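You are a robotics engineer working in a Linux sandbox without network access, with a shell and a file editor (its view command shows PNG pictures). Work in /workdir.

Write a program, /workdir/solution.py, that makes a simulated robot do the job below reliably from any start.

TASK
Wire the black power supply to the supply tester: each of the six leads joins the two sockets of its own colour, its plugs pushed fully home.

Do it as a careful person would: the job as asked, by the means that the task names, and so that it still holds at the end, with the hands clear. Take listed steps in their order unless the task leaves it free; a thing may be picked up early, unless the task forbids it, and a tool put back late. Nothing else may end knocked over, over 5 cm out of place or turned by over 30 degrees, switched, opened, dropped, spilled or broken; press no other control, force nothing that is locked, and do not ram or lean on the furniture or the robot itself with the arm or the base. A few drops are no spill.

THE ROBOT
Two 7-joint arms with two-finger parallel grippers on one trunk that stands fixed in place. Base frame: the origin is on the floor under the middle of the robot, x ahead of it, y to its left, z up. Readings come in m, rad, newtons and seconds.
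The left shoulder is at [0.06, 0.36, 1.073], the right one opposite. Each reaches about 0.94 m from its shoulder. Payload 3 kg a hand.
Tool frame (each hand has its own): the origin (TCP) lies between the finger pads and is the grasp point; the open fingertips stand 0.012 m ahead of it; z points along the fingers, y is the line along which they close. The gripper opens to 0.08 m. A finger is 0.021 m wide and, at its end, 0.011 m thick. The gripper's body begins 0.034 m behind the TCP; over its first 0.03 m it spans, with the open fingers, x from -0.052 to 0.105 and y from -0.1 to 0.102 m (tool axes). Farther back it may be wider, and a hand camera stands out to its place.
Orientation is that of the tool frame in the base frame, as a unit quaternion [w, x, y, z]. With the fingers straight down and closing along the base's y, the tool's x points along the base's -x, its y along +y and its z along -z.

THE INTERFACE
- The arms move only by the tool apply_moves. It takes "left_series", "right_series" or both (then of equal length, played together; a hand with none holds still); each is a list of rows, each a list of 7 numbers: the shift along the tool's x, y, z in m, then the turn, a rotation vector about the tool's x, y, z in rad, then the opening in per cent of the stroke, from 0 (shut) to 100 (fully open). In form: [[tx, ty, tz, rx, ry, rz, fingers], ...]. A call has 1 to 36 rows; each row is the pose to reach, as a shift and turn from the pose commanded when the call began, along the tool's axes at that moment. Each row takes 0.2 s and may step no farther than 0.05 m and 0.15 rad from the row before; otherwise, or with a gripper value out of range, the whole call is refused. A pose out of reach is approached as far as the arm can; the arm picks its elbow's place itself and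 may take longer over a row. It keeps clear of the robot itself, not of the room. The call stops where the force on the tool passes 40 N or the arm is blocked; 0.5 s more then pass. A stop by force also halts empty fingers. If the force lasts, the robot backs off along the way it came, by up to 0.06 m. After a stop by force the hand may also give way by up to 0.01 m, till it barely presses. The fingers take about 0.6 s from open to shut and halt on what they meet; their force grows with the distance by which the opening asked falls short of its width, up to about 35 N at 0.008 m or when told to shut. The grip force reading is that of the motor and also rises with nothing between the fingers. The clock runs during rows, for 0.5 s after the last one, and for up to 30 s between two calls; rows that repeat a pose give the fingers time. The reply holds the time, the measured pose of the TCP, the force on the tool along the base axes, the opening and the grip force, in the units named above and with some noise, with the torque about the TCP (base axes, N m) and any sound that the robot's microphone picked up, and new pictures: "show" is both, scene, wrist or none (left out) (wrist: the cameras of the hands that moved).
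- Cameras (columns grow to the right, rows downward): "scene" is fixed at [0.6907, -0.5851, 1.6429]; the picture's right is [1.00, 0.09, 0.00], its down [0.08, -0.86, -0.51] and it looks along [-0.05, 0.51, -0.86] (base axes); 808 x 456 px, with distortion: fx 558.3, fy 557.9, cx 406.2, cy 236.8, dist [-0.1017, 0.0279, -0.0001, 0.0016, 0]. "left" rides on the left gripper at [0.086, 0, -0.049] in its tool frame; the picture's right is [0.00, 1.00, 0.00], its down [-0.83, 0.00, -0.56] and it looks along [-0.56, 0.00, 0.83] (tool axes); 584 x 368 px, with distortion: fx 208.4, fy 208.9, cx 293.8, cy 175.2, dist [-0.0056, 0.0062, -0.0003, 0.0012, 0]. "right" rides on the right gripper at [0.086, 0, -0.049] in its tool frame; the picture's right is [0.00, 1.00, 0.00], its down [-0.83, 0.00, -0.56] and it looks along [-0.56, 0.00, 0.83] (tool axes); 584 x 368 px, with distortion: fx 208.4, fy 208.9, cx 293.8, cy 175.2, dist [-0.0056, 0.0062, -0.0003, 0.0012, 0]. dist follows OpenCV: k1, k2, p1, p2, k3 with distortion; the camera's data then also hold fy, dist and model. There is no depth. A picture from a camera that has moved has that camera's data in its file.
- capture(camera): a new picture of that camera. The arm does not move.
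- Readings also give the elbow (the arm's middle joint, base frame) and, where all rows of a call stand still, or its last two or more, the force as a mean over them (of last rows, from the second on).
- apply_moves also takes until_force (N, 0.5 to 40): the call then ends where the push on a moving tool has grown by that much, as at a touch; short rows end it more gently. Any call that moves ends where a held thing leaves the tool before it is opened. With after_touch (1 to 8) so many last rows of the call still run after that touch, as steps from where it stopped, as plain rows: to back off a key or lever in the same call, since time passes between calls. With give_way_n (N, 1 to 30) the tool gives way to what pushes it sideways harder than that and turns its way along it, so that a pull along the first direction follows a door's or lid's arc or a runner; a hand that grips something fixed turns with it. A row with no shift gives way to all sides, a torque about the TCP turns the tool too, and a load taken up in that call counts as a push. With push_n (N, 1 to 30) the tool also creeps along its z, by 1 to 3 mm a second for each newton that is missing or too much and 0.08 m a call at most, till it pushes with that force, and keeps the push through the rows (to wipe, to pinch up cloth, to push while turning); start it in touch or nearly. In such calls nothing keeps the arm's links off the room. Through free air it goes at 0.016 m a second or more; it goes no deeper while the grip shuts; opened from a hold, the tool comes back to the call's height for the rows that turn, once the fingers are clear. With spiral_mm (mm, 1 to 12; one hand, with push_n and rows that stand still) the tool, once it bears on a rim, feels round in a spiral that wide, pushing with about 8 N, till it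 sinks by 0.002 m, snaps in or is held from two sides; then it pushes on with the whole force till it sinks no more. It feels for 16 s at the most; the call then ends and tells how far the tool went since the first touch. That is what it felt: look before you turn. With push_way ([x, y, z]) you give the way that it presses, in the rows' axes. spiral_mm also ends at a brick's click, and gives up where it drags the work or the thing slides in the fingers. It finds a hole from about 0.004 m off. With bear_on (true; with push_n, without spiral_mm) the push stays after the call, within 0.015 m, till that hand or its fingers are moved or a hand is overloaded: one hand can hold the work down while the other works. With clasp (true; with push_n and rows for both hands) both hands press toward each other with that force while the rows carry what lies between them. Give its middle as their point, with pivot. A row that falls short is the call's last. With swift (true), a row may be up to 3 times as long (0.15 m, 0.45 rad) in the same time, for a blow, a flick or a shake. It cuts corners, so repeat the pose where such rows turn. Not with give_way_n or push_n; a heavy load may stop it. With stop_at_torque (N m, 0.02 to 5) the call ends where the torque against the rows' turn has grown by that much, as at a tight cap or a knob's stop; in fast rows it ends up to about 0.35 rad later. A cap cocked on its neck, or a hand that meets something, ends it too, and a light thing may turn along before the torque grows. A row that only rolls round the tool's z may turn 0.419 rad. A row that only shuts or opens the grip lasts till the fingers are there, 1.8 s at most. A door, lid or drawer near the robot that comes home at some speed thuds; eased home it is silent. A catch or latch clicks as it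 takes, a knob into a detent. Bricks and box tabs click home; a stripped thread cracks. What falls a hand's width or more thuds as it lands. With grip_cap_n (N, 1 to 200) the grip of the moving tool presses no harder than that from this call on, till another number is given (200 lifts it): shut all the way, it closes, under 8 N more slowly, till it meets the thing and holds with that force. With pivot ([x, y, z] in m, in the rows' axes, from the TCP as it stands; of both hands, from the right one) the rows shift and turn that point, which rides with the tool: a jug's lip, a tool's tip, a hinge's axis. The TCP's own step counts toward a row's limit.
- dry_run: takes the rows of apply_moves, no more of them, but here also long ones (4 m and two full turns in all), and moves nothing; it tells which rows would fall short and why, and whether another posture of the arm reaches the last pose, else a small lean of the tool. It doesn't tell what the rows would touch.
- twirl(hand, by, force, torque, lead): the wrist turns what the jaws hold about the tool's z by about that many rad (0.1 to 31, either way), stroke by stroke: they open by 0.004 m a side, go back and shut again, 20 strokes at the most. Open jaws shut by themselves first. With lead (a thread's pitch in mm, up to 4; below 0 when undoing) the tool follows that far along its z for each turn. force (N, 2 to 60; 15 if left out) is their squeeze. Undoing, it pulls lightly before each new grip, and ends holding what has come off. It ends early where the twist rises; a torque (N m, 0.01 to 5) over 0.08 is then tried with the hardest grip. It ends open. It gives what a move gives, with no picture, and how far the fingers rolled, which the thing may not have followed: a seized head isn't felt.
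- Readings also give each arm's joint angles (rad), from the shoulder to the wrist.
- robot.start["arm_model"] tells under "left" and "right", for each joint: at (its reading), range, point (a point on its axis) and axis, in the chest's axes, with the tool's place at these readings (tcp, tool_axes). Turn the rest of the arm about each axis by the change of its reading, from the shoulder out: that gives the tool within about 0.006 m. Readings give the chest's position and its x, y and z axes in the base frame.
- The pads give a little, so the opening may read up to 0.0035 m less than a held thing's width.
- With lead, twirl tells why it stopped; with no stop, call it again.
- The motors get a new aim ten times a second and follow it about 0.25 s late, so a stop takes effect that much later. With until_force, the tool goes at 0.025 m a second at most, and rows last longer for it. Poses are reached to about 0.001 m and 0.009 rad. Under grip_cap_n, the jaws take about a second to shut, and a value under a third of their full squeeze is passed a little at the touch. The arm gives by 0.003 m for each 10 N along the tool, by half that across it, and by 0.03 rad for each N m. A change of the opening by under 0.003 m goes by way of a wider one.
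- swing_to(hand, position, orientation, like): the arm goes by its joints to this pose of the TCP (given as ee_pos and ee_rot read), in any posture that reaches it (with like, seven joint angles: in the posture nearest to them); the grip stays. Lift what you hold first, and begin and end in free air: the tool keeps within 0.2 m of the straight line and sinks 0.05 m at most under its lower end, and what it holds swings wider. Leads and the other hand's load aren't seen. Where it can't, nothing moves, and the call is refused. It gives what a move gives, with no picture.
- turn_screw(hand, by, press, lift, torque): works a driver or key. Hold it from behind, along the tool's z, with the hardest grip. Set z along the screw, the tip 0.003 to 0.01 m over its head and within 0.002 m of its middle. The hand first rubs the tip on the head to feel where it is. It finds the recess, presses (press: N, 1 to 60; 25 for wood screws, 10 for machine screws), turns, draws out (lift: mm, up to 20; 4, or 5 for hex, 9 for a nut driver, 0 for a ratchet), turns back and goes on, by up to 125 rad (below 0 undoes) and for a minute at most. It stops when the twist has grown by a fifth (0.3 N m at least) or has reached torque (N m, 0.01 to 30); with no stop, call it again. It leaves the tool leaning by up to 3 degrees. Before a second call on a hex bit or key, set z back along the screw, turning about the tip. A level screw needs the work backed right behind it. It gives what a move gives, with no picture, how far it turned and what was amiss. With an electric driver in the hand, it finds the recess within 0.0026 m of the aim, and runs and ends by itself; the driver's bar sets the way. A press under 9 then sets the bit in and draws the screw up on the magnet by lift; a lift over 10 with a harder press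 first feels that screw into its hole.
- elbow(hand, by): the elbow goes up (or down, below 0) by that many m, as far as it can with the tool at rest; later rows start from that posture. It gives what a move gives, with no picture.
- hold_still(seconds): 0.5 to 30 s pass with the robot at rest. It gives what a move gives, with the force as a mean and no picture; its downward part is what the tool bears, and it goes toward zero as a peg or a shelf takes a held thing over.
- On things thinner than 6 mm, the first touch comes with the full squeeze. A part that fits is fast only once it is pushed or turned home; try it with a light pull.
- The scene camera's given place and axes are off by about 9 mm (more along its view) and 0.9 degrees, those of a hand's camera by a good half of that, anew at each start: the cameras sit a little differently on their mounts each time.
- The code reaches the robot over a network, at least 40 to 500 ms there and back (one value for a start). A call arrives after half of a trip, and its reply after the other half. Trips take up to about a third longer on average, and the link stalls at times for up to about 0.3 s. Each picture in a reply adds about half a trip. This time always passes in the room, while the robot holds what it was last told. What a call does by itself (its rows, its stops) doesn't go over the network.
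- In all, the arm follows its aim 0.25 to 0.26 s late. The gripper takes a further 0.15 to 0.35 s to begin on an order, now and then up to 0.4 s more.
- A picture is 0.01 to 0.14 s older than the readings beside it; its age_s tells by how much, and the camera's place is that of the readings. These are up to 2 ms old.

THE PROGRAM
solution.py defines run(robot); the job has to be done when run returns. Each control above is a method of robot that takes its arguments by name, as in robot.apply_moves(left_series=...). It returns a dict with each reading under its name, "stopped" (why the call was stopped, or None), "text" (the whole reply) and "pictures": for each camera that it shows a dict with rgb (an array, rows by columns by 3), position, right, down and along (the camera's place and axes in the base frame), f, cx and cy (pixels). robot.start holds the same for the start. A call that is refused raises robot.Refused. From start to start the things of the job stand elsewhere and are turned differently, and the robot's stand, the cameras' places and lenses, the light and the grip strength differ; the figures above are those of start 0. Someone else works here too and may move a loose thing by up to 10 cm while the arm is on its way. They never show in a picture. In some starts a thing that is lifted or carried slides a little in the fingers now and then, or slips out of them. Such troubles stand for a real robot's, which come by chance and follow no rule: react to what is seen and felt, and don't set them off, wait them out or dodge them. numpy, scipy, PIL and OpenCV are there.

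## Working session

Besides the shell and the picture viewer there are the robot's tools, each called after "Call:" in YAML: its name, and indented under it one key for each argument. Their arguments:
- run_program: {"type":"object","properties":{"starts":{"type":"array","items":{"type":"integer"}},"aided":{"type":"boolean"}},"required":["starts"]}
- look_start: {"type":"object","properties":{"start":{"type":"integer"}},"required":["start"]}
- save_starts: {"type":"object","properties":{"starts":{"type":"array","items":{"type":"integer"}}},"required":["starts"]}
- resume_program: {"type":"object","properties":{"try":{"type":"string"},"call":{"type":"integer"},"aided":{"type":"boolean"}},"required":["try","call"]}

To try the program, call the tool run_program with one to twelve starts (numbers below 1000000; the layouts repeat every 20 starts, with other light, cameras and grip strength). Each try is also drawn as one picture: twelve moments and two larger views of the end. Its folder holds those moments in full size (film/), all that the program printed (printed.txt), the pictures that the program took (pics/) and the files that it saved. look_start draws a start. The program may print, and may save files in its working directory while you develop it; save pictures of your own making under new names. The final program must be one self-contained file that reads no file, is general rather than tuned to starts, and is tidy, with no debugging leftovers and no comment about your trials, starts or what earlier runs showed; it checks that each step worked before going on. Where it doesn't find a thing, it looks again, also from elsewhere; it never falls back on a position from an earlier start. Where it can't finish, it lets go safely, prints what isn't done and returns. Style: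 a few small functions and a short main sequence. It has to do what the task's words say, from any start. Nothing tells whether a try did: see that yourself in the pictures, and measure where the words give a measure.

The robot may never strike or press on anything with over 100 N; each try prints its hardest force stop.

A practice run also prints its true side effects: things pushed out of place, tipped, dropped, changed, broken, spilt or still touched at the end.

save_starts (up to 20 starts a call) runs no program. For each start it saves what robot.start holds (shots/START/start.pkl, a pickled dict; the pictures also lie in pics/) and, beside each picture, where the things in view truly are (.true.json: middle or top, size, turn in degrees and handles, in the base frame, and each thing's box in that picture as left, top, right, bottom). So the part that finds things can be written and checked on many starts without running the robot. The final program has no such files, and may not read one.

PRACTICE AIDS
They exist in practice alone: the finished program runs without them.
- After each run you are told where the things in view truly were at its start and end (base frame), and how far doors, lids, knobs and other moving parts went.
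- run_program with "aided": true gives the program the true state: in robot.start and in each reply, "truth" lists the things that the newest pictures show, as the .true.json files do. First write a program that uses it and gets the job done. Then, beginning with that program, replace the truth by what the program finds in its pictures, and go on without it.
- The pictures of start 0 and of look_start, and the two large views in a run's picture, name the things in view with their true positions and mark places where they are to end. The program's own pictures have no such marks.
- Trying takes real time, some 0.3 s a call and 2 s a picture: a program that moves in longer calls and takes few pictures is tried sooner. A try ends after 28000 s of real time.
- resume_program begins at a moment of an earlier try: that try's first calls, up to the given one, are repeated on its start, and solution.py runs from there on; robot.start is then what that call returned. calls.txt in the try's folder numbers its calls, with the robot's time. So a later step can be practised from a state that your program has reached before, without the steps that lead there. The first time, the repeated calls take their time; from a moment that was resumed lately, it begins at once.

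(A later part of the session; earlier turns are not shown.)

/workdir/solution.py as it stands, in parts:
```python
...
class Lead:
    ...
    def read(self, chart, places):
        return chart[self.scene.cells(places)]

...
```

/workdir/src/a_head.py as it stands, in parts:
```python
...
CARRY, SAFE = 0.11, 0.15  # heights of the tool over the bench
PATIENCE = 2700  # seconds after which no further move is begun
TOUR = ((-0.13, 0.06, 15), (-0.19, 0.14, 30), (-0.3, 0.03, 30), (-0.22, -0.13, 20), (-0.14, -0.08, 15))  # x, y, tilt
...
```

Call:
run_program:
  starts: [102,112,113,114,115,116,117,118,119,120,121,122]
  aided: false

```text
start 102: the program ran to its end; ended at 1702 s after 702 calls; force stops 0; side effects: none; picture: runs/029_start102/film.png
truly, at the start (base frame, m): white lead middle [0.428, -0.096, 0.744]; white plug middle [0.483, 0.021, 0.747], turned -41.0 degrees; white plug middle [0.536, -0.024, 0.747], turned -41.0 degrees; red lead middle [0.49, -0.178, 0.743]; red plug middle [0.57, -0.077, 0.747], turned -45.0 degrees; red plug middle [0.594, -0.116, 0.747], turned -50.0 degrees; blue lead middle [0.557, -0.24, 0.743]; blue plug middle [0.642, -0.153, 0.747], turned -55.0 degrees; blue plug middle [0.67, -0.183, 0.747], turned -55.0 degrees; purple lead middle [0.667, -0.266, 0.743]; purple plug middle [0.745, -0.169, 0.747], turned -50.0 degrees; purple plug middle [0.776, -0.205, 0.747], turned -50.0 degrees; yellow lead middle [0.679, -0.35, 0.743]; yellow plug middle [0.779, -0.271, 0.747], turned -58.0 degrees; yellow plug middle [0.782, -0.295, 0.747], turned -47.0 degrees; green lead middle [0.807, -0.36, 0.743]
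truly, at the end (base frame, m): white lead middle [0.545, -0.088, 0.755]; white plug middle [0.567, 0.059, 0.766], turned -44.0 degrees; white plug middle [0.692, -0.067, 0.775], turned -48.0 degrees; red lead middle [0.625, -0.141, 0.782]; red plug middle [0.599, 0.028, 0.806], turned -43.0 degrees; red plug middle [0.794, -0.166, 0.776], turned -45.0 degrees; blue lead middle [0.59, -0.124, 0.757]; blue plug middle [0.608, 0.02, 0.766], turned -44.0 degrees; blue plug middle [0.734, -0.107, 0.776], turned -46.0 degrees; purple lead middle [0.687, -0.169, 0.774]; purple plug middle [0.853, -0.226, 0.776], turned -46.0 degrees; purple plug middle [0.633, -0.006, 0.806], turned -45.0 degrees; yellow lead middle [0.609, -0.093, 0.785]; yellow plug middle [0.764, -0.137, 0.776], turned -46.0 degrees; yellow plug middle [0.565, 0.062, 0.806], turned -44.0 degrees; green lead middle [0.66, -0.175, 0.759]
Plugging the white lead into the tester.
Plugging the white lead into the supply.
Plugging the blue lead into the supply.
Plugging the blue lead into the tester.
Trying again: no good way shows to get at the green lead.
Moving the green lead by its cable.
Plugging the green lead into the supply.
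Plugging the green lead into the tester.
Moving the yellow lead by its cable.
Moving the yellow lead by its cable.
Plugging the yellow lead into the tester.
Plugging the yellow lead into the supply.
Moving the purple lead by its cable.
Plugging the purple lead into the tester.
Moving the purple lead by its cable.
Plugging the purple lead into the supply.
Moving the red lead by its cable.
Plugging the red lead into the tester.
Moving the red lead by its cable.
Plugging the red lead into the supply.
All six leads are plugged in.

start 112: the program ran to its end; ended at 2960 s after 1220 calls; force stops 0; side effects: none; picture: runs/029_start112/film.png
truly, at the start (base frame, m): white lead middle [0.434, 0.042, 0.744]; white plug middle [0.509, 0.147, 0.747], turned -51.0 degrees; white plug middle [0.553, 0.094, 0.747], turned -51.0 degrees; red lead middle [0.527, -0.114, 0.743]; red plug middle [0.578, 0.0, 0.747], turned -35.0 degrees; red plug middle [0.617, -0.027, 0.747], turned -35.0 degrees; blue lead middle [0.594, -0.133, 0.743]; blue plug middle [0.666, -0.033, 0.747], turned -45.0 degrees; blue plug middle [0.694, -0.061, 0.747], turned -45.0 degrees; purple lead middle [0.694, -0.216, 0.743]; purple plug middle [0.723, -0.094, 0.747], turned -24.0 degrees; purple plug middle [0.766, -0.114, 0.747], turned -24.0 degrees; yellow lead middle [0.74, -0.276, 0.743]; yellow plug middle [0.79, -0.162, 0.747], turned -34.0 degrees; yellow plug middle [0.827, -0.187, 0.747], turned -34.0 degrees; green lead middle [0.78, -0.402, 0.743]
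truly, at the end (base frame, m): white lead middle [0.545, -0.016, 0.756]; white plug middle [0.564, 0.134, 0.765], turned -44.0 degrees; white plug middle [0.693, 0.004, 0.775], turned -46.0 degrees; red lead middle [0.519, -0.118, 0.743]; red plug middle [0.564, -0.002, 0.747], turned -31.0 degrees; red plug middle [0.615, -0.033, 0.747], turned -39.0 degrees; blue lead middle [0.588, -0.052, 0.759]; blue plug middle [0.604, 0.093, 0.766], turned -43.0 degrees; blue plug middle [0.734, -0.036, 0.776], turned -47.0 degrees; purple lead middle [0.602, -0.166, 0.75]; purple plug middle [0.72, -0.156, 0.748], turned 95.0 degrees; purple plug middle [0.705, -0.187, 0.749], turned 54.0 degrees; yellow lead middle [0.601, -0.031, 0.775]; yellow plug middle [0.763, -0.066, 0.776], turned -48.0 degrees; yellow plug middle [0.56, 0.135, 0.804], turned -48.0 degrees; green lead middle [0.648, -0.173, 0.763]
Plugging the white lead into the tester.
Plugging the white lead into the supply.
Moving the blue lead by its cable.
Plugging the blue lead into the supply.
Plugging the blue lead into the tester.
Moving the green lead by its cable.
Plugging the green lead into the tester.
Plugging the green lead into the supply.
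Straightening the green plug in the tester.
Moving the yellow lead by its cable.
Plugging the yellow lead into the tester.
Plugging the yellow lead into the supply.
Moving the purple lead by its cable.
Moving the purple lead by its cable.
Moving the purple lead by its cable.
Moving the purple lead by its cable.
Moving the purple lead by its cable.
Lifting the purple lead off the others.
Moving the purple lead by its cable.
The green plug has come out of the supply.
Moving the purple lead by its cable.
Moving the green lead by its cable.
Moving the green lead by its cable.
Plugging the green lead into the supply.
Moving the purple lead by its cable.
Moving the purple lead by its cable.
Moving the purple lead by its cable.
The green plug has come out of the supply.
Moving the purple lead by its cable.
Moving the green lead by its cable.
Moving the green lead by its cable.
Plugging the green lead into the supply.
Trying again: the right arm was stopped: stopped in row 3 (right hand): the force on the tool changed by as much as was asked; the commanded pose now lies on the row's line, as far along as the tool got.
Plugging the green lead into the supply.
Trying again: the green plug does not latch in the supply.
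Plugging the green lead into the supply.
Trying again: the green plug does not latch in the supply.
Straightening the green plug in the tester.
The green plug has come out of the tester.
Not done: the green lead is not plugged into the supply.
Not done: the purple lead is not plugged into the supply.
Not done: the purple lead is not plugged into the tester.
Not done: the red lead is not plugged into the supply.
Not done: the red lead is not plugged into the tester.

start 113: the program ran to its end; ended at 1736 s after 649 calls; force stops 1, the hardest at 40 N; side effects: none; picture: runs/029_start113/film.png
truly, at the start (base frame, m): white lead middle [0.364, 0.126, 0.744]; white plug middle [0.288, 0.23, 0.747], turned 21.0 degrees; white plug middle [0.352, 0.255, 0.747], turned 21.0 degrees; red lead middle [0.41, 0.223, 0.743]; red plug middle [0.375, 0.347, 0.747], turned -5.0 degrees; red plug middle [0.422, 0.342, 0.747], turned -5.0 degrees; blue lead middle [0.513, 0.212, 0.743]; blue plug middle [0.473, 0.329, 0.747], turned 11.0 degrees; blue plug middle [0.512, 0.336, 0.747], turned 10.0 degrees; purple lead middle [0.587, 0.186, 0.743]; purple plug middle [0.581, 0.312, 0.747], turned -9.0 degrees; purple plug middle [0.628, 0.304, 0.747], turned -9.0 degrees; yellow lead middle [0.694, 0.179, 0.743]; yellow plug middle [0.673, 0.302, 0.747], turned -1.0 degrees; yellow plug middle [0.717, 0.301, 0.747], turned -1.0 degrees; green lead middle [0.833, 0.272, 0.743]
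truly, at the end (base frame, m): white lead middle [0.401, 0.27, 0.755]; white plug middle [0.315, 0.393, 0.766], turned 0.0 degrees; white plug middle [0.487, 0.386, 0.775], turned 1.0 degrees; red lead middle [0.497, 0.293, 0.775]; red plug middle [0.36, 0.393, 0.806], turned 0.0 degrees; red plug middle [0.628, 0.39, 0.776], turned 1.0 degrees; blue lead middle [0.459, 0.275, 0.757]; blue plug middle [0.374, 0.393, 0.766], turned 4.0 degrees; blue plug middle [0.544, 0.388, 0.776], turned 0.0 degrees; purple lead middle [0.561, 0.303, 0.773]; purple plug middle [0.408, 0.393, 0.806], turned 0.0 degrees; purple plug middle [0.712, 0.393, 0.776], turned 1.0 degrees; yellow lead middle [0.447, 0.322, 0.78]; yellow plug middle [0.313, 0.393, 0.807], turned 2.0 degrees; yellow plug middle [0.585, 0.389, 0.776], turned -1.0 degrees; green lead middle [0.538, 0.29, 0.76]
Plugging the white lead into the supply.
Plugging the white lead into the tester.
Moving the blue lead by its cable.
Plugging the blue lead into the supply.
Plugging the blue lead into the tester.
Moving the green lead by its cable.
Moving the green lead by its cable.
Plugging the green lead into the supply.
Plugging the green lead into the tester.
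Moving the yellow lead by its cable.
Moving the yellow lead by its cable.
Plugging the yellow lead into the supply.
Trying again: the left arm was stopped: stopped in row 1 (left hand): the force on the tool changed by as much as was asked; the commanded pose now lies on the row's line, as far along as the tool got.
Plugging the yellow lead into the tester.
Plugging the yellow lead into the supply.
Plugging the purple lead into the tester.
Plugging the purple lead into the supply.
Moving the red lead by its cable.
Plugging the red lead into the tester.
Plugging the red lead into the supply.
Straightening the green plug in the tester.
All six leads are plugged in.

start 114: the program ran to its end; ended at 1770 s after 748 calls; force stops 0; side effects: none; picture: runs/029_start114/film.png
truly, at the start (base frame, m): white lead middle [0.37, -0.088, 0.744]; white plug middle [0.451, 0.013, 0.747], turned -54.0 degrees; white plug middle [0.492, -0.043, 0.747], turned -54.0 degrees; red lead middle [0.481, -0.253, 0.743]; red plug middle [0.523, -0.135, 0.747], turned -31.0 degrees; red plug middle [0.564, -0.159, 0.747], turned -31.0 degrees; blue lead middle [0.527, -0.204, 0.75]; blue plug middle [0.615, -0.124, 0.748], turned -54.0 degrees; blue plug middle [0.639, -0.156, 0.747], turned -54.0 degrees; purple lead middle [0.579, -0.309, 0.743]; purple plug middle [0.669, -0.221, 0.747], turned -57.0 degrees; purple plug middle [0.695, -0.261, 0.747], turned -57.0 degrees; yellow lead middle [0.697, -0.379, 0.743]; yellow plug middle [0.768, -0.276, 0.747], turned -45.0 degrees; yellow plug middle [0.799, -0.307, 0.747], turned -45.0 degrees; green lead middle [0.813, -0.428, 0.743]
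truly, at the end (base frame, m): white lead middle [0.502, -0.115, 0.756]; white plug middle [0.524, 0.033, 0.766], turned -45.0 degrees; white plug middle [0.648, -0.093, 0.775], turned -46.0 degrees; red lead middle [0.585, -0.167, 0.772]; red plug middle [0.555, 0.001, 0.806], turned -45.0 degrees; red plug middle [0.748, -0.193, 0.776], turned -46.0 degrees; blue lead middle [0.538, -0.14, 0.762]; blue plug middle [0.564, -0.007, 0.766], turned -45.0 degrees; blue plug middle [0.689, -0.133, 0.776], turned -46.0 degrees; purple lead middle [0.635, -0.205, 0.77]; purple plug middle [0.59, -0.034, 0.805], turned -41.0 degrees; purple plug middle [0.807, -0.253, 0.776], turned -46.0 degrees; yellow lead middle [0.558, -0.131, 0.778]; yellow plug middle [0.718, -0.163, 0.776], turned -46.0 degrees; yellow plug middle [0.521, 0.035, 0.806], turned -44.0 degrees; green lead middle [0.629, -0.18, 0.77]
Plugging the white lead into the tester.
Plugging the white lead into the supply.
Trying again: no good way shows to get at the blue lead.
Plugging the blue lead into the tester.
Trying again: no good way shows to get at the blue lead.
Moving the blue lead by its cable.
Moving the blue lead by its cable.
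Plugging the blue lead into the supply.
Moving the green lead by its cable.
Plugging the green lead into the tester.
Moving the green lead by its cable.
Plugging the green lead into the supply.
Moving the yellow lead by its cable.
Plugging the yellow lead into the tester.
Plugging the yellow lead into the supply.
Moving the purple lead by its cable.
Plugging the purple lead into the supply.
Plugging the purple lead into the tester.
Moving the red lead by its cable.
Plugging the red lead into the supply.
Plugging the red lead into the tester.
Straightening the blue plug in the tester.
All six leads are plugged in.

start 115: the program ran to its end; ended at 2257 s after 873 calls; force stops 0; side effects: none; picture: runs/029_start115/film.png
truly, at the start (base frame, m): white lead middle [0.489, -0.023, 0.745]; white plug middle [0.497, 0.105, 0.747], turned -21.0 degrees; white plug middle [0.564, 0.084, 0.747], turned -19.0 degrees; red lead middle [0.47, -0.099, 0.744]; red plug middle [0.557, -0.008, 0.748], turned -55.0 degrees; red plug middle [0.589, -0.056, 0.747], turned -59.0 degrees; blue lead middle [0.594, -0.133, 0.743]; blue plug middle [0.666, -0.033, 0.747], turned -45.0 degrees; blue plug middle [0.694, -0.061, 0.747], turned -45.0 degrees; purple lead middle [0.633, -0.234, 0.743]; purple plug middle [0.688, -0.121, 0.747], turned -37.0 degrees; purple plug middle [0.726, -0.15, 0.747], turned -37.0 degrees; yellow lead middle [0.722, -0.249, 0.743]; yellow plug middle [0.814, -0.165, 0.747], turned -58.0 degrees; yellow plug middle [0.837, -0.202, 0.747], turned -58.0 degrees; green lead middle [0.813, -0.356, 0.743]
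truly, at the end (base frame, m): white lead middle [0.55, -0.019, 0.755]; white plug middle [0.565, 0.133, 0.766], turned -44.0 degrees; white plug middle [0.699, -0.002, 0.775], turned -45.0 degrees; red lead middle [0.634, -0.07, 0.786]; red plug middle [0.597, 0.101, 0.806], turned -44.0 degrees; red plug middle [0.799, -0.101, 0.776], turned -45.0 degrees; blue lead middle [0.593, -0.054, 0.758]; blue plug middle [0.605, 0.092, 0.766], turned -43.0 degrees; blue plug middle [0.739, -0.042, 0.776], turned -46.0 degrees; purple lead middle [0.684, -0.105, 0.775]; purple plug middle [0.631, 0.067, 0.806], turned -44.0 degrees; purple plug middle [0.858, -0.16, 0.776], turned -46.0 degrees; yellow lead middle [0.614, -0.022, 0.784]; yellow plug middle [0.769, -0.071, 0.776], turned -46.0 degrees; yellow plug middle [0.563, 0.135, 0.806], turned -44.0 degrees; green lead middle [0.659, -0.101, 0.76]
Plugging the white lead into the tester.
Plugging the white lead into the supply.
Trying again: no good way shows to get at the blue lead.
Moving the blue lead by its cable.
Moving the blue lead by its cable.
Plugging the blue lead into the supply.
Plugging the blue lead into the tester.
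Moving the green lead by its cable.
Plugging the green lead into the supply.
Plugging the green lead into the tester.
Moving the yellow lead by its cable.
Plugging the yellow lead into the tester.
Trying again: the right arm refused a move: it found no way there; nothing moved.
Moving the yellow lead by its cable.
Plugging the yellow lead into the supply.
Moving the purple lead by its cable.
Plugging the purple lead into the supply.
Plugging the purple lead into the tester.
Moving the red lead by its cable.
Moving the red lead by its cable.
Moving the red lead by its cable.
Moving the red lead by its cable.
Plugging the red lead into the supply.
Plugging the red lead into the tester.
Straightening the green plug in the tester.
All six leads are plugged in.

start 116: the program ran to its end; ended at 2769 s after 1140 calls; force stops 1, the hardest at 40 N; side effects: none; picture: runs/029_start116/film.png
truly, at the start (base frame, m): white lead middle [0.396, 0.162, 0.744]; white plug middle [0.391, 0.292, 0.747], turned -13.0 degrees; white plug middle [0.458, 0.276, 0.747], turned -13.0 degrees; red lead middle [0.51, 0.223, 0.743]; red plug middle [0.474, 0.343, 0.747], turned -8.0 degrees; red plug middle [0.521, 0.337, 0.747], turned -8.0 degrees; blue lead middle [0.645, 0.204, 0.743]; blue plug middle [0.586, 0.313, 0.747], turned 20.0 degrees; blue plug middle [0.623, 0.326, 0.747], turned 20.0 degrees; purple lead middle [0.74, 0.222, 0.745]; purple plug middle [0.68, 0.331, 0.747], turned 17.0 degrees; purple plug middle [0.722, 0.347, 0.747], turned 19.0 degrees; yellow lead middle [0.797, 0.221, 0.744]; yellow plug middle [0.777, 0.344, 0.747], turned -1.0 degrees; yellow plug middle [0.817, 0.344, 0.747], turned 0.0 degrees; green lead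 middle [0.869, 0.206, 0.743]
truly, at the end (base frame, m): white lead middle [0.498, 0.273, 0.755]; white plug middle [0.416, 0.393, 0.766], turned 1.0 degrees; white plug middle [0.589, 0.391, 0.775], turned -4.0 degrees; red lead middle [0.718, 0.246, 0.758]; red plug middle [0.57, 0.262, 0.762], turned 44.0 degrees; red plug middle [0.729, 0.381, 0.776], turned -8.0 degrees; blue lead middle [0.557, 0.276, 0.756]; blue plug middle [0.473, 0.393, 0.766], turned 2.0 degrees; blue plug middle [0.646, 0.388, 0.776], turned -4.0 degrees; purple lead middle [0.63, 0.244, 0.75]; purple plug middle [0.754, 0.276, 0.748], turned -77.0 degrees; purple plug middle [0.731, 0.299, 0.748], turned -55.0 degrees; yellow lead middle [0.552, 0.296, 0.78]; yellow plug middle [0.687, 0.385, 0.776], turned -8.0 degrees; yellow plug middle [0.413, 0.393, 0.806], turned 0.0 degrees; green lead middle [0.641, 0.283, 0.76]
ply.
Moving the blue lead by its cable.
Plugging the blue lead into the supply.
Plugging the blue lead into the tester.
Moving the green lead by its cable.
Plugging the green lead into the supply.
Plugging the green lead into the tester.
Trying again: no good way shows to get at the yellow lead.
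Moving the yellow lead by its cable.
Moving the yellow lead by its cable.
Moving the yellow lead by its cable.
Plugging the yellow lead into the tester.
Plugging the yellow lead into the supply.
Trying again: no good way shows to get at the purple lead.
Trying again: no good way shows to get at the purple lead.
Trying again: no good way shows to get at the purple lead.
Moving the purple lead by its cable.
Trying again: the fingers missed the purple cable.
Moving the purple lead by its cable.
Trying again: no good way shows to get at the purple lead.
Lifting the purple lead off the others.
Trying again: no good way shows to get at the purple lead.
Moving the purple lead by its cable.
Trying again: the fingers came down on something.
Moving the purple lead by its cable.
Lifting the purple lead off the others.
Trying again: the fingers missed the purple cable.
Trying again: no good way shows to get at the purple lead.
Moving the red lead by its cable.
Moving the red lead by its cable.
Plugging the red lead into the tester.
Plugging the red lead into the supply.
Trying again: no good way shows to get at the purple lead.
Moving the purple lead by its cable.
Trying again: no good way shows to get at the purple lead.
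The red plug has come out of the supply.
Trying again: no good way shows to get at the purple lead.
Moving the red lead by its cable.
Plugging the red lead into the supply.
Trying again: no good way shows to get at the purple lead.
Trying again: no good way shows to get at the purple lead.
Trying again: no good way shows to get at the purple lead.
Moving the purple lead by its cable.
Trying again: the fingers came down on something.
Moving the purple lead by its cable.
Trying again: no good way shows to get at the purple lead.
The red plug has come out of the supply.
Trying again: no good way shows to get at the purple lead.
Moving the red lead by its cable.
Trying again: no good way shows to get at the red lead.
Moving the red lead by its cable.
Straightening the yellow plug in the supply.
Not done: the purple lead is not plugged into the supply.
Not done: the purple lead is not plugged into the tester.
Not done: the red lead is not plugged into the supply.

start 117: the program ran to its end; ended at 2293 s after 996 calls; force stops 1, the hardest at 40 N; side effects: none; picture: runs/029_start117/film.png
truly, at the start (base frame, m): white lead middle [0.313, -0.088, 0.744]; white plug middle [0.402, 0.006, 0.747], turned -59.0 degrees; white plug middle [0.438, -0.053, 0.747], turned -59.0 degrees; red lead middle [0.416, -0.208, 0.745]; red plug middle [0.49, -0.107, 0.747], turned -47.0 degrees; red plug middle [0.522, -0.142, 0.747], turned -48.0 degrees; blue lead middle [0.489, -0.171, 0.743]; blue plug middle [0.574, -0.08, 0.747], turned -52.0 degrees; blue plug middle [0.597, -0.112, 0.747], turned -52.0 degrees; purple lead middle [0.619, -0.289, 0.743]; purple plug middle [0.651, -0.168, 0.747], turned -26.0 degrees; purple plug middle [0.694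, -0.188, 0.747], turned -26.0 degrees; yellow lead middle [0.644, -0.404, 0.745]; yellow plug middle [0.681, -0.283, 0.748], turned -28.0 degrees; yellow plug middle [0.718, -0.306, 0.748], turned -23.0 degrees; green lead middle [0.66, -0.412, 0.745]
truly, at the end (base frame, m): white lead middle [0.476, -0.087, 0.755]; white plug middle [0.492, 0.063, 0.766], turned -42.0 degrees; white plug middle [0.623, -0.067, 0.775], turned -45.0 degrees; red lead middle [0.556, -0.139, 0.78]; red plug middle [0.524, 0.032, 0.806], turned -45.0 degrees; red plug middle [0.723, -0.167, 0.776], turned -45.0 degrees; blue lead middle [0.529, -0.133, 0.756]; blue plug middle [0.533, 0.022, 0.766], turned -39.0 degrees; blue plug middle [0.663, -0.107, 0.776], turned -46.0 degrees; purple lead middle [0.609, -0.174, 0.773]; purple plug middle [0.558, -0.002, 0.806], turned -44.0 degrees; purple plug middle [0.782, -0.226, 0.776], turned -45.0 degrees; yellow lead middle [0.537, -0.09, 0.782]; yellow plug middle [0.693, -0.137, 0.776], turned -46.0 degrees; yellow plug middle [0.49, 0.066, 0.806], turned -44.0 degrees; green lead middle [0.588, -0.173, 0.759]
Plugging the white lead into the tester.
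Plugging the white lead into the supply.
Moving the blue lead by its cable.
Plugging the blue lead into the supply.
Moving the blue lead by its cable.
Plugging the blue lead into the tester.
Moving the green lead by its cable.
Moving the green lead by its cable.
Plugging the green lead into the supply.
Plugging the green lead into the tester.
Moving the yellow lead by its cable.
Moving the yellow lead by its cable.
Plugging the yellow lead into the tester.
Plugging the yellow lead into the supply.
Moving the purple lead by its cable.
Plugging the purple lead into the supply.
Moving the purple lead by its cable.
Moving the purple lead by its cable.
Moving the purple lead by its cable.
Moving the purple lead by its cable.
Plugging the purple lead into the tester.
Moving the red lead by its cable.
Moving the red lead by its cable.
Moving the red lead by its cable.
Moving the red lead by its cable.
Plugging the red lead into the tester.
Plugging the red lead into the supply.
The blue plug looks askew in the supply, but no hand can get at it.
Straightening the yellow plug in the tester.
The blue plug looks askew in the supply, but no hand can get at it.
All six leads are plugged in.

start 118: the program ran to its end; ended at 1539 s after 631 calls; force stops 0; side effects: none; picture: runs/029_start118/film.png
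truly, at the start (base frame, m): white lead middle [0.304, -0.087, 0.744]; white plug middle [0.381, 0.018, 0.747], turned -52.0 degrees; white plug middle [0.423, -0.037, 0.747], turned -52.0 degrees; red lead middle [0.465, -0.177, 0.743]; red plug middle [0.514, -0.062, 0.747], turned -34.0 degrees; red plug middle [0.553, -0.088, 0.747], turned -34.0 degrees; blue lead middle [0.533, -0.224, 0.743]; blue plug middle [0.591, -0.115, 0.747], turned -37.0 degrees; blue plug middle [0.623, -0.139, 0.747], turned -37.0 degrees; purple lead middle [0.574, -0.312, 0.743]; purple plug middle [0.642, -0.207, 0.747], turned -44.0 degrees; purple plug middle [0.676, -0.24, 0.747], turned -44.0 degrees; yellow lead middle [0.654, -0.382, 0.743]; yellow plug middle [0.706, -0.269, 0.747], turned -35.0 degrees; yellow plug middle [0.742, -0.294, 0.747], turned -35.0 degrees; green lead middle [0.79, -0.388, 0.743]
truly, at the end (base frame, m): white lead middle [0.465, -0.079, 0.755]; white plug middle [0.485, 0.071, 0.766], turned -44.0 degrees; white plug middle [0.611, -0.062, 0.775], turned -45.0 degrees; red lead middle [0.545, -0.129, 0.777]; red plug middle [0.517, 0.039, 0.806], turned -45.0 degrees; red plug middle [0.713, -0.161, 0.776], turned -45.0 degrees; blue lead middle [0.509, -0.117, 0.758]; blue plug middle [0.526, 0.03, 0.766], turned -42.0 degrees; blue plug middle [0.652, -0.102, 0.776], turned -46.0 degrees; purple lead middle [0.601, -0.167, 0.773]; purple plug middle [0.551, 0.005, 0.806], turned -44.0 degrees; purple plug middle [0.773, -0.219, 0.776], turned -45.0 degrees; yellow lead middle [0.528, -0.084, 0.785]; yellow plug middle [0.682, -0.131, 0.776], turned -46.0 degrees; yellow plug middle [0.483, 0.073, 0.806], turned -44.0 degrees; green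 lead middle [0.582, -0.144, 0.76]
Plugging the white lead into the tester.
Plugging the white lead into the supply.
Moving the blue lead by its cable.
Plugging the blue lead into the supply.
Plugging the blue lead into the tester.
Moving the green lead by its cable.
Plugging the green lead into the tester.
Plugging the green lead into the supply.
Moving the yellow lead by its cable.
Plugging the yellow lead into the tester.
Plugging the yellow lead into the supply.
Moving the purple lead by its cable.
Plugging the purple lead into the tester.
Plugging the purple lead into the supply.
Moving the red lead by its cable.
Plugging the red lead into the tester.
Plugging the red lead into the supply.
All six leads are plugged in.

start 119: the program ran to its end; ended at 1803 s after 782 calls; force stops 1, the hardest at 40 N; side effects: none; picture: runs/029_start119/film.png
truly, at the start (base frame, m): white lead middle [0.314, -0.047, 0.744]; white plug middle [0.417, 0.032, 0.747], turned -68.0 degrees; white plug middle [0.443, -0.032, 0.747], turned -68.0 degrees; red lead middle [0.451, -0.164, 0.743]; red plug middle [0.512, -0.055, 0.747], turned -40.0 degrees; red plug middle [0.548, -0.085, 0.747], turned -40.0 degrees; blue lead middle [0.523, -0.204, 0.743]; blue plug middle [0.595, -0.104, 0.747], turned -45.0 degrees; blue plug middle [0.623, -0.132, 0.747], turned -45.0 degrees; purple lead middle [0.555, -0.262, 0.743]; purple plug middle [0.639, -0.169, 0.747], turned -53.0 degrees; purple plug middle [0.667, -0.207, 0.747], turned -53.0 degrees; yellow lead middle [0.698, -0.389, 0.743]; yellow plug middle [0.711, -0.265, 0.747], turned -16.0 degrees; yellow plug middle [0.753, -0.277, 0.747], turned -16.0 degrees; green lead middle [0.854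, -0.397, 0.777]
truly, at the end (base frame, m): white lead middle [0.466, -0.081, 0.755]; white plug middle [0.494, 0.062, 0.766], turned -45.0 degrees; white plug middle [0.61, -0.058, 0.775], turned -49.0 degrees; red lead middle [0.548, -0.13, 0.785]; red plug middle [0.707, -0.162, 0.776], turned -48.0 degrees; red plug middle [0.526, 0.03, 0.806], turned -45.0 degrees; blue lead middle [0.51, -0.119, 0.756]; blue plug middle [0.535, 0.022, 0.766], turned -44.0 degrees; blue plug middle [0.65, -0.1, 0.776], turned -48.0 degrees; purple lead middle [0.595, -0.174, 0.769]; purple plug middle [0.56, -0.004, 0.806], turned -45.0 degrees; purple plug middle [0.763, -0.224, 0.776], turned -49.0 degrees; yellow lead middle [0.52, -0.102, 0.776]; yellow plug middle [0.678, -0.131, 0.776], turned -49.0 degrees; yellow plug middle [0.492, 0.064, 0.806], turned -45.0 degrees; green lead middle [0.59, -0.147, 0.778]
Plugging the white lead into the tester.
Plugging the white lead into the supply.
Moving the blue lead by its cable.
Plugging the blue lead into the tester.
Plugging the blue lead into the supply.
Trying again: the green lead is nowhere to be seen.
Trying again: the green lead is nowhere to be seen.
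Trying again: no arm can get at the green lead.
Moving the green lead by its cable.
Moving the green lead by its cable.
Plugging the green lead into the tester.
Plugging the green lead into the supply.
Trying again: the right arm was stopped: stopped in row 3 (right hand): the force on the tool changed by as much as was asked; the commanded pose now lies on the row's line, as far along as the tool got.
Moving the green lead by its cable.
Plugging the green lead into the supply.
Moving the yellow lead by its cable.
Plugging the yellow lead into the tester.
Plugging the yellow lead into the supply.
Moving the purple lead by its cable.
Plugging the purple lead into the tester.
Plugging the purple lead into the supply.
Moving the red lead by its cable.
Plugging the red lead into the tester.
Plugging the red lead into the supply.
All six leads are plugged in.

start 120: the program ran to its end; ended at 2808 s after 1027 calls; force stops 0; side effects: none; picture: runs/029_start120/film.png
truly, at the start (base frame, m): white lead middle [0.411, 0.011, 0.744]; white plug middle [0.492, 0.112, 0.747], turned -54.0 degrees; white plug middle [0.533, 0.056, 0.747], turned -54.0 degrees; red lead middle [0.492, -0.114, 0.745]; red plug middle [0.549, -0.003, 0.747], turned -36.0 degrees; red plug middle [0.57, -0.021, 0.748], turned -29.0 degrees; blue lead middle [0.533, -0.125, 0.745]; blue plug middle [0.636, -0.053, 0.747], turned -64.0 degrees; blue plug middle [0.648, -0.089, 0.747], turned -61.0 degrees; purple lead middle [0.671, -0.201, 0.743]; purple plug middle [0.725, -0.088, 0.747], turned -36.0 degrees; purple plug middle [0.763, -0.116, 0.747], turned -36.0 degrees; yellow lead middle [0.739, -0.285, 0.743]; yellow plug middle [0.789, -0.171, 0.747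], turned -34.0 degrees; yellow plug middle [0.826, -0.195, 0.747], turned -34.0 degrees; green lead middle [0.817, -0.351, 0.743]
truly, at the end (base frame, m): white lead middle [0.555, -0.026, 0.754]; white plug middle [0.569, 0.127, 0.766], turned -41.0 degrees; white plug middle [0.698, -0.001, 0.775], turned -44.0 degrees; red lead middle [0.692, -0.19, 0.756]; red plug middle [0.568, -0.074, 0.751], turned 32.0 degrees; red plug middle [0.798, -0.1, 0.776], turned -44.0 degrees; blue lead middle [0.59, -0.049, 0.76]; blue plug middle [0.61, 0.088, 0.766], turned -43.0 degrees; blue plug middle [0.738, -0.04, 0.775], turned -46.0 degrees; purple lead middle [0.684, -0.11, 0.777]; purple plug middle [0.635, 0.062, 0.806], turned -44.0 degrees; purple plug middle [0.857, -0.159, 0.776], turned -45.0 degrees; yellow lead middle [0.609, -0.027, 0.782]; yellow plug middle [0.768, -0.07, 0.776], turned -46.0 degrees; yellow plug middle [0.567, 0.13, 0.806], turned -44.0 degrees; green lead middle [0.676, -0.093, 0.762]
Plugging the white lead into the tester.
Plugging the white lead into the supply.
Plugging the blue lead into the tester.
Trying again: no good way shows to get at the blue lead.
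Moving the blue lead by its cable.
Trying again: no good way shows to get at the blue lead.
Plugging the blue lead into the supply.
Trying again: the right arm was stopped: stopped in row 1 (right hand): the force on the tool changed by as much as was asked; the commanded pose now lies on the row's line, as far along as the tool got.
Moving the blue lead by its cable.
Trying again: no good way shows to get at the blue lead.
Moving the blue lead by its cable.
Trying again: no good way shows to get at the blue lead.
Lifting the red lead off the others.
Moving the blue lead by its cable.
Moving the blue lead by its cable.
Trying again: no good way shows to get at the green lead.
Moving the green lead by its cable.
Plugging the green lead into the tester.
Plugging the green lead into the supply.
Trying again: no good way shows to get at the blue lead.
Lifting the red lead off the others.
Trying again: no good way shows to get at the blue lead.
Moving the blue lead by its cable.
Plugging the blue lead into the supply.
Straightening the blue plug in the tester.
Trying again: the left arm fell short of its goal.
Trying again: the left arm fell short of its goal.
Trying again: the left arm fell short of its goal.
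Trying again: the left arm fell short of its goal.
Moving the yellow lead by its cable.
Plugging the yellow lead into the tester.
Plugging the yellow lead into the supply.
Moving the purple lead by its cable.
Plugging the purple lead into the tester.
Plugging the purple lead into the supply.
Moving the red lead by its cable.
Plugging the red lead into the tester.
Trying again: no good way shows to get at the red lead.
Moving the red lead by its cable.
Not done: the red lead is not plugged into the supply.

start 121: the program ran to its end; ended at 1761 s after 711 calls; force stops 0; side effects: none; picture: runs/029_start121/film.png
truly, at the start (base frame, m): white lead middle [0.429, 0.011, 0.744]; white plug middle [0.5, 0.12, 0.747], turned -49.0 degrees; white plug middle [0.546, 0.068, 0.747], turned -49.0 degrees; red lead middle [0.504, -0.134, 0.743]; red plug middle [0.546, -0.015, 0.747], turned -27.0 degrees; red plug middle [0.573, -0.035, 0.747], turned -25.0 degrees; blue lead middle [0.563, -0.181, 0.743]; blue plug middle [0.626, -0.075, 0.747], turned -40.0 degrees; blue plug middle [0.654, -0.097, 0.747], turned -40.0 degrees; purple lead middle [0.673, -0.201, 0.743]; purple plug middle [0.729, -0.088, 0.747], turned -37.0 degrees; purple plug middle [0.766, -0.117, 0.747], turned -37.0 degrees; yellow lead middle [0.712, -0.262, 0.743]; yellow plug middle [0.789, -0.164, 0.747], turned -48.0 degrees; yellow plug middle [0.818, -0.197, 0.747], turned -48.0 degrees; green lead middle [0.851, -0.319, 0.743]
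truly, at the end (base frame, m): white lead middle [0.544, -0.012, 0.755]; white plug middle [0.555, 0.142, 0.766], turned -43.0 degrees; white plug middle [0.694, 0.003, 0.775], turned -45.0 degrees; red lead middle [0.633, -0.063, 0.775]; red plug middle [0.587, 0.111, 0.806], turned -44.0 degrees; red plug middle [0.794, -0.096, 0.776], turned -46.0 degrees; blue lead middle [0.584, -0.046, 0.758]; blue plug middle [0.595, 0.103, 0.766], turned -44.0 degrees; blue plug middle [0.734, -0.036, 0.776], turned -48.0 degrees; purple lead middle [0.678, -0.095, 0.775]; purple plug middle [0.621, 0.077, 0.806], turned -44.0 degrees; purple plug middle [0.853, -0.155, 0.776], turned -46.0 degrees; yellow lead middle [0.603, -0.016, 0.785]; yellow plug middle [0.764, -0.066, 0.776], turned -46.0 degrees; yellow plug middle [0.553, 0.145, 0.806], turned -43.0 degrees; green lead middle [0.652, -0.09, 0.761]
Plugging the white lead into the tester.
Plugging the white lead into the supply.
Trying again: the right arm refused a move: it found no way there; nothing moved.
Moving the blue lead by its cable.
Plugging the blue lead into the supply.
Plugging the blue lead into the tester.
Moving the green lead by its cable.
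Plugging the green lead into the supply.
Plugging the green lead into the tester.
Moving the yellow lead by its cable.
Plugging the yellow lead into the tester.
Plugging the yellow lead into the supply.
Moving the purple lead by its cable.
Plugging the purple lead into the supply.
Plugging the purple lead into the tester.
Moving the red lead by its cable.
Moving the red lead by its cable.
Plugging the red lead into the tester.
Plugging the red lead into the supply.
Straightening the green plug in the tester.
All six leads are plugged in.

start 122: the program ran to its end; ended at 1811 s after 720 calls; force stops 0; side effects: none; picture: runs/029_start122/film.png
truly, at the start (base frame, m): white lead middle [0.428, -0.096, 0.744]; white plug middle [0.483, 0.021, 0.747], turned -41.0 degrees; white plug middle [0.536, -0.024, 0.747], turned -41.0 degrees; red lead middle [0.49, -0.178, 0.743]; red plug middle [0.57, -0.077, 0.747], turned -45.0 degrees; red plug middle [0.594, -0.116, 0.747], turned -50.0 degrees; blue lead middle [0.557, -0.24, 0.743]; blue plug middle [0.642, -0.153, 0.747], turned -55.0 degrees; blue plug middle [0.67, -0.183, 0.747], turned -55.0 degrees; purple lead middle [0.667, -0.266, 0.743]; purple plug middle [0.745, -0.169, 0.747], turned -50.0 degrees; purple plug middle [0.776, -0.205, 0.747], turned -50.0 degrees; yellow lead middle [0.679, -0.35, 0.743]; yellow plug middle [0.779, -0.271, 0.747], turned -58.0 degrees; yellow plug middle [0.782, -0.295, 0.747], turned -47.0 degrees; green lead middle [0.807, -0.36, 0.743]
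truly, at the end (base frame, m): white lead middle [0.545, -0.087, 0.756]; white plug middle [0.568, 0.059, 0.766], turned -44.0 degrees; white plug middle [0.693, -0.067, 0.775], turned -47.0 degrees; red lead middle [0.63, -0.142, 0.772]; red plug middle [0.6, 0.028, 0.806], turned -45.0 degrees; red plug middle [0.792, -0.166, 0.776], turned -49.0 degrees; blue lead middle [0.592, -0.126, 0.756]; blue plug middle [0.608, 0.017, 0.766], turned -40.0 degrees; blue plug middle [0.734, -0.107, 0.776], turned -45.0 degrees; purple lead middle [0.68, -0.176, 0.771]; purple plug middle [0.634, -0.007, 0.806], turned -44.0 degrees; purple plug middle [0.853, -0.226, 0.776], turned -45.0 degrees; yellow lead middle [0.605, -0.111, 0.776]; yellow plug middle [0.764, -0.137, 0.776], turned -45.0 degrees; yellow plug middle [0.566, 0.06, 0.806], turned -40.0 degrees; green lead middle [0.675, -0.156, 0.767]
Moving the white lead by its cable.
Plugging the white lead into the tester.
Plugging the white lead into the supply.
Plugging the blue lead into the supply.
Plugging the blue lead into the tester.
Moving the green lead by its cable.
Moving the green lead by its cable.
Plugging the green lead into the tester.
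Plugging the green lead into the supply.
Moving the yellow lead by its cable.
Plugging the yellow lead into the tester.
Plugging the yellow lead into the supply.
Moving the purple lead by its cable.
Plugging the purple lead into the supply.
Plugging the purple lead into the tester.
Moving the red lead by its cable.
Plugging the red lead into the supply.
Plugging the red lead into the tester.
Straightening the yellow plug in the tester.
Straightening the blue plug in the tester.
All six leads are plugged in.
```

```bash
cd /workdir; sed -i 's/^PATIENCE = 2700/PATIENCE = 6000/' solution.py src/a_head.py; diff src_029/solution.txt solution.py; python -m py_compile solution.py && echo compiles; timeout 20 python - <<'EOF'
import cv2,os,numpy as np
ims=[]
for s in (102,113,114,115,117,118,119,121,122):
    d=f'runs/029_start{s}/pics'; n=sorted((f for f in os.listdir(d) if f.endswith('t.png')),key=lambda f:int(f.split('_')[0]))
    im=cv2.imread(f'{d}/{n[-4]}')[:220].copy(); cv2.putText(im,str(s),(5,210),0,.7,(0,255,255),2); ims.append(im)
cv2.imwrite('v/a.png',np.vstack([np.hstack(ims[k:k+3]) for k in (0,3,6)]))
EOF
```

```text
54c54
< PATIENCE = 2700  # seconds after which no further move is begun
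---
> PATIENCE = 6000  # seconds after which no further move is begun
compiles
```

View /workdir/v/a.png

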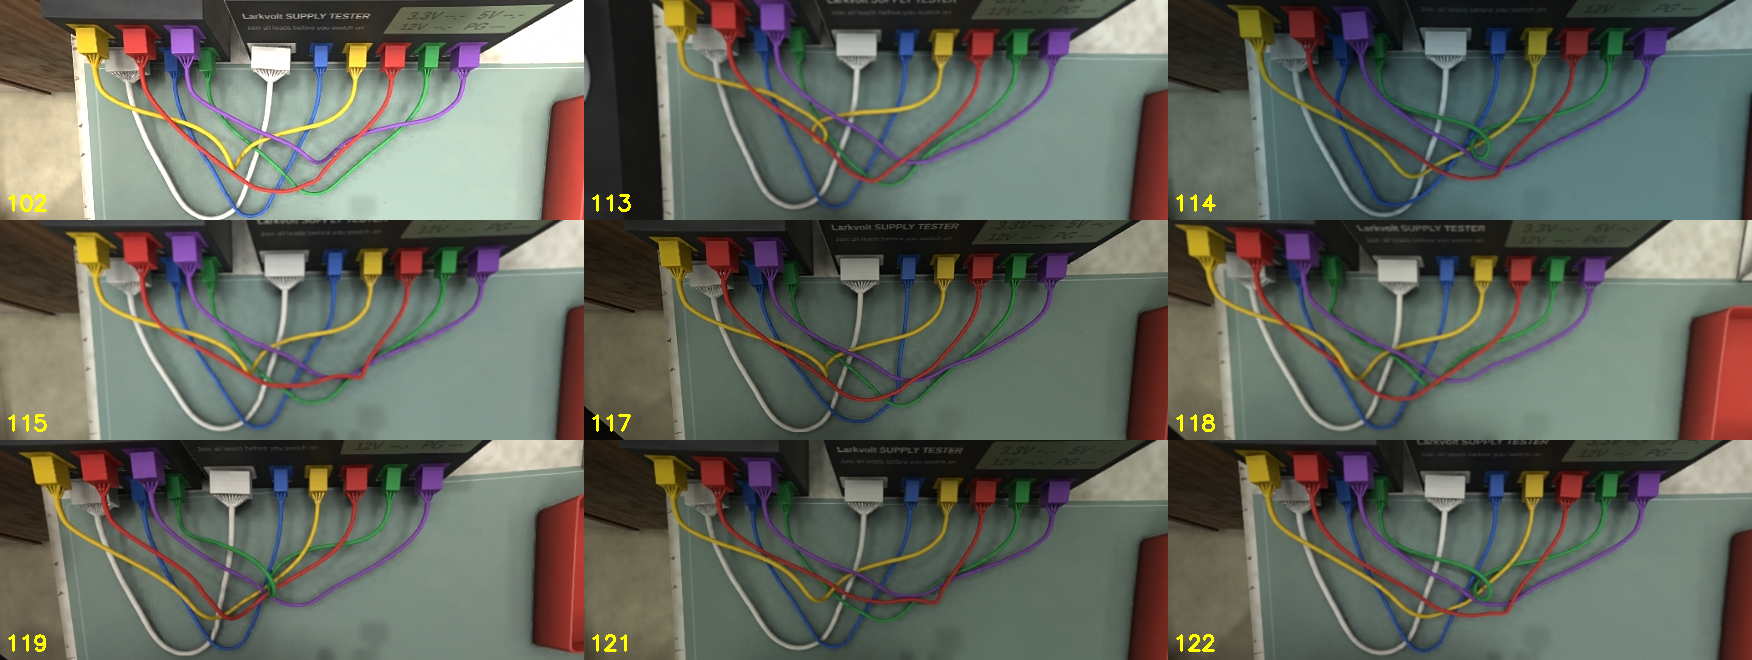

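```bash
cd /workdir; echo "--- differences from the last tested file:"; diff solution.py src_029/solution.txt; cp src_029/solution.txt solution.py; cp src_029/a_head.py src/a_head.py; cmp solution.py src_029/solution.txt && echo "solution.py is identical to the last tested file"; grep -n "^PATIENCE" solution.py src/a_head.py; python3 -c "import ast;ast.parse(open('solution.py').read());print('parses')"
```

```text
--- differences from the last tested file:
54c54
< PATIENCE = 6000  # seconds after which no further move is begun
---
> PATIENCE = 2700  # seconds after which no further move is begun
solution.py is identical to the last tested file
solution.py:54:PATIENCE = 2700  # seconds after which no further move is begun
src/a_head.py:54:PATIENCE = 2700  # seconds after which no further move is begun
parses
```

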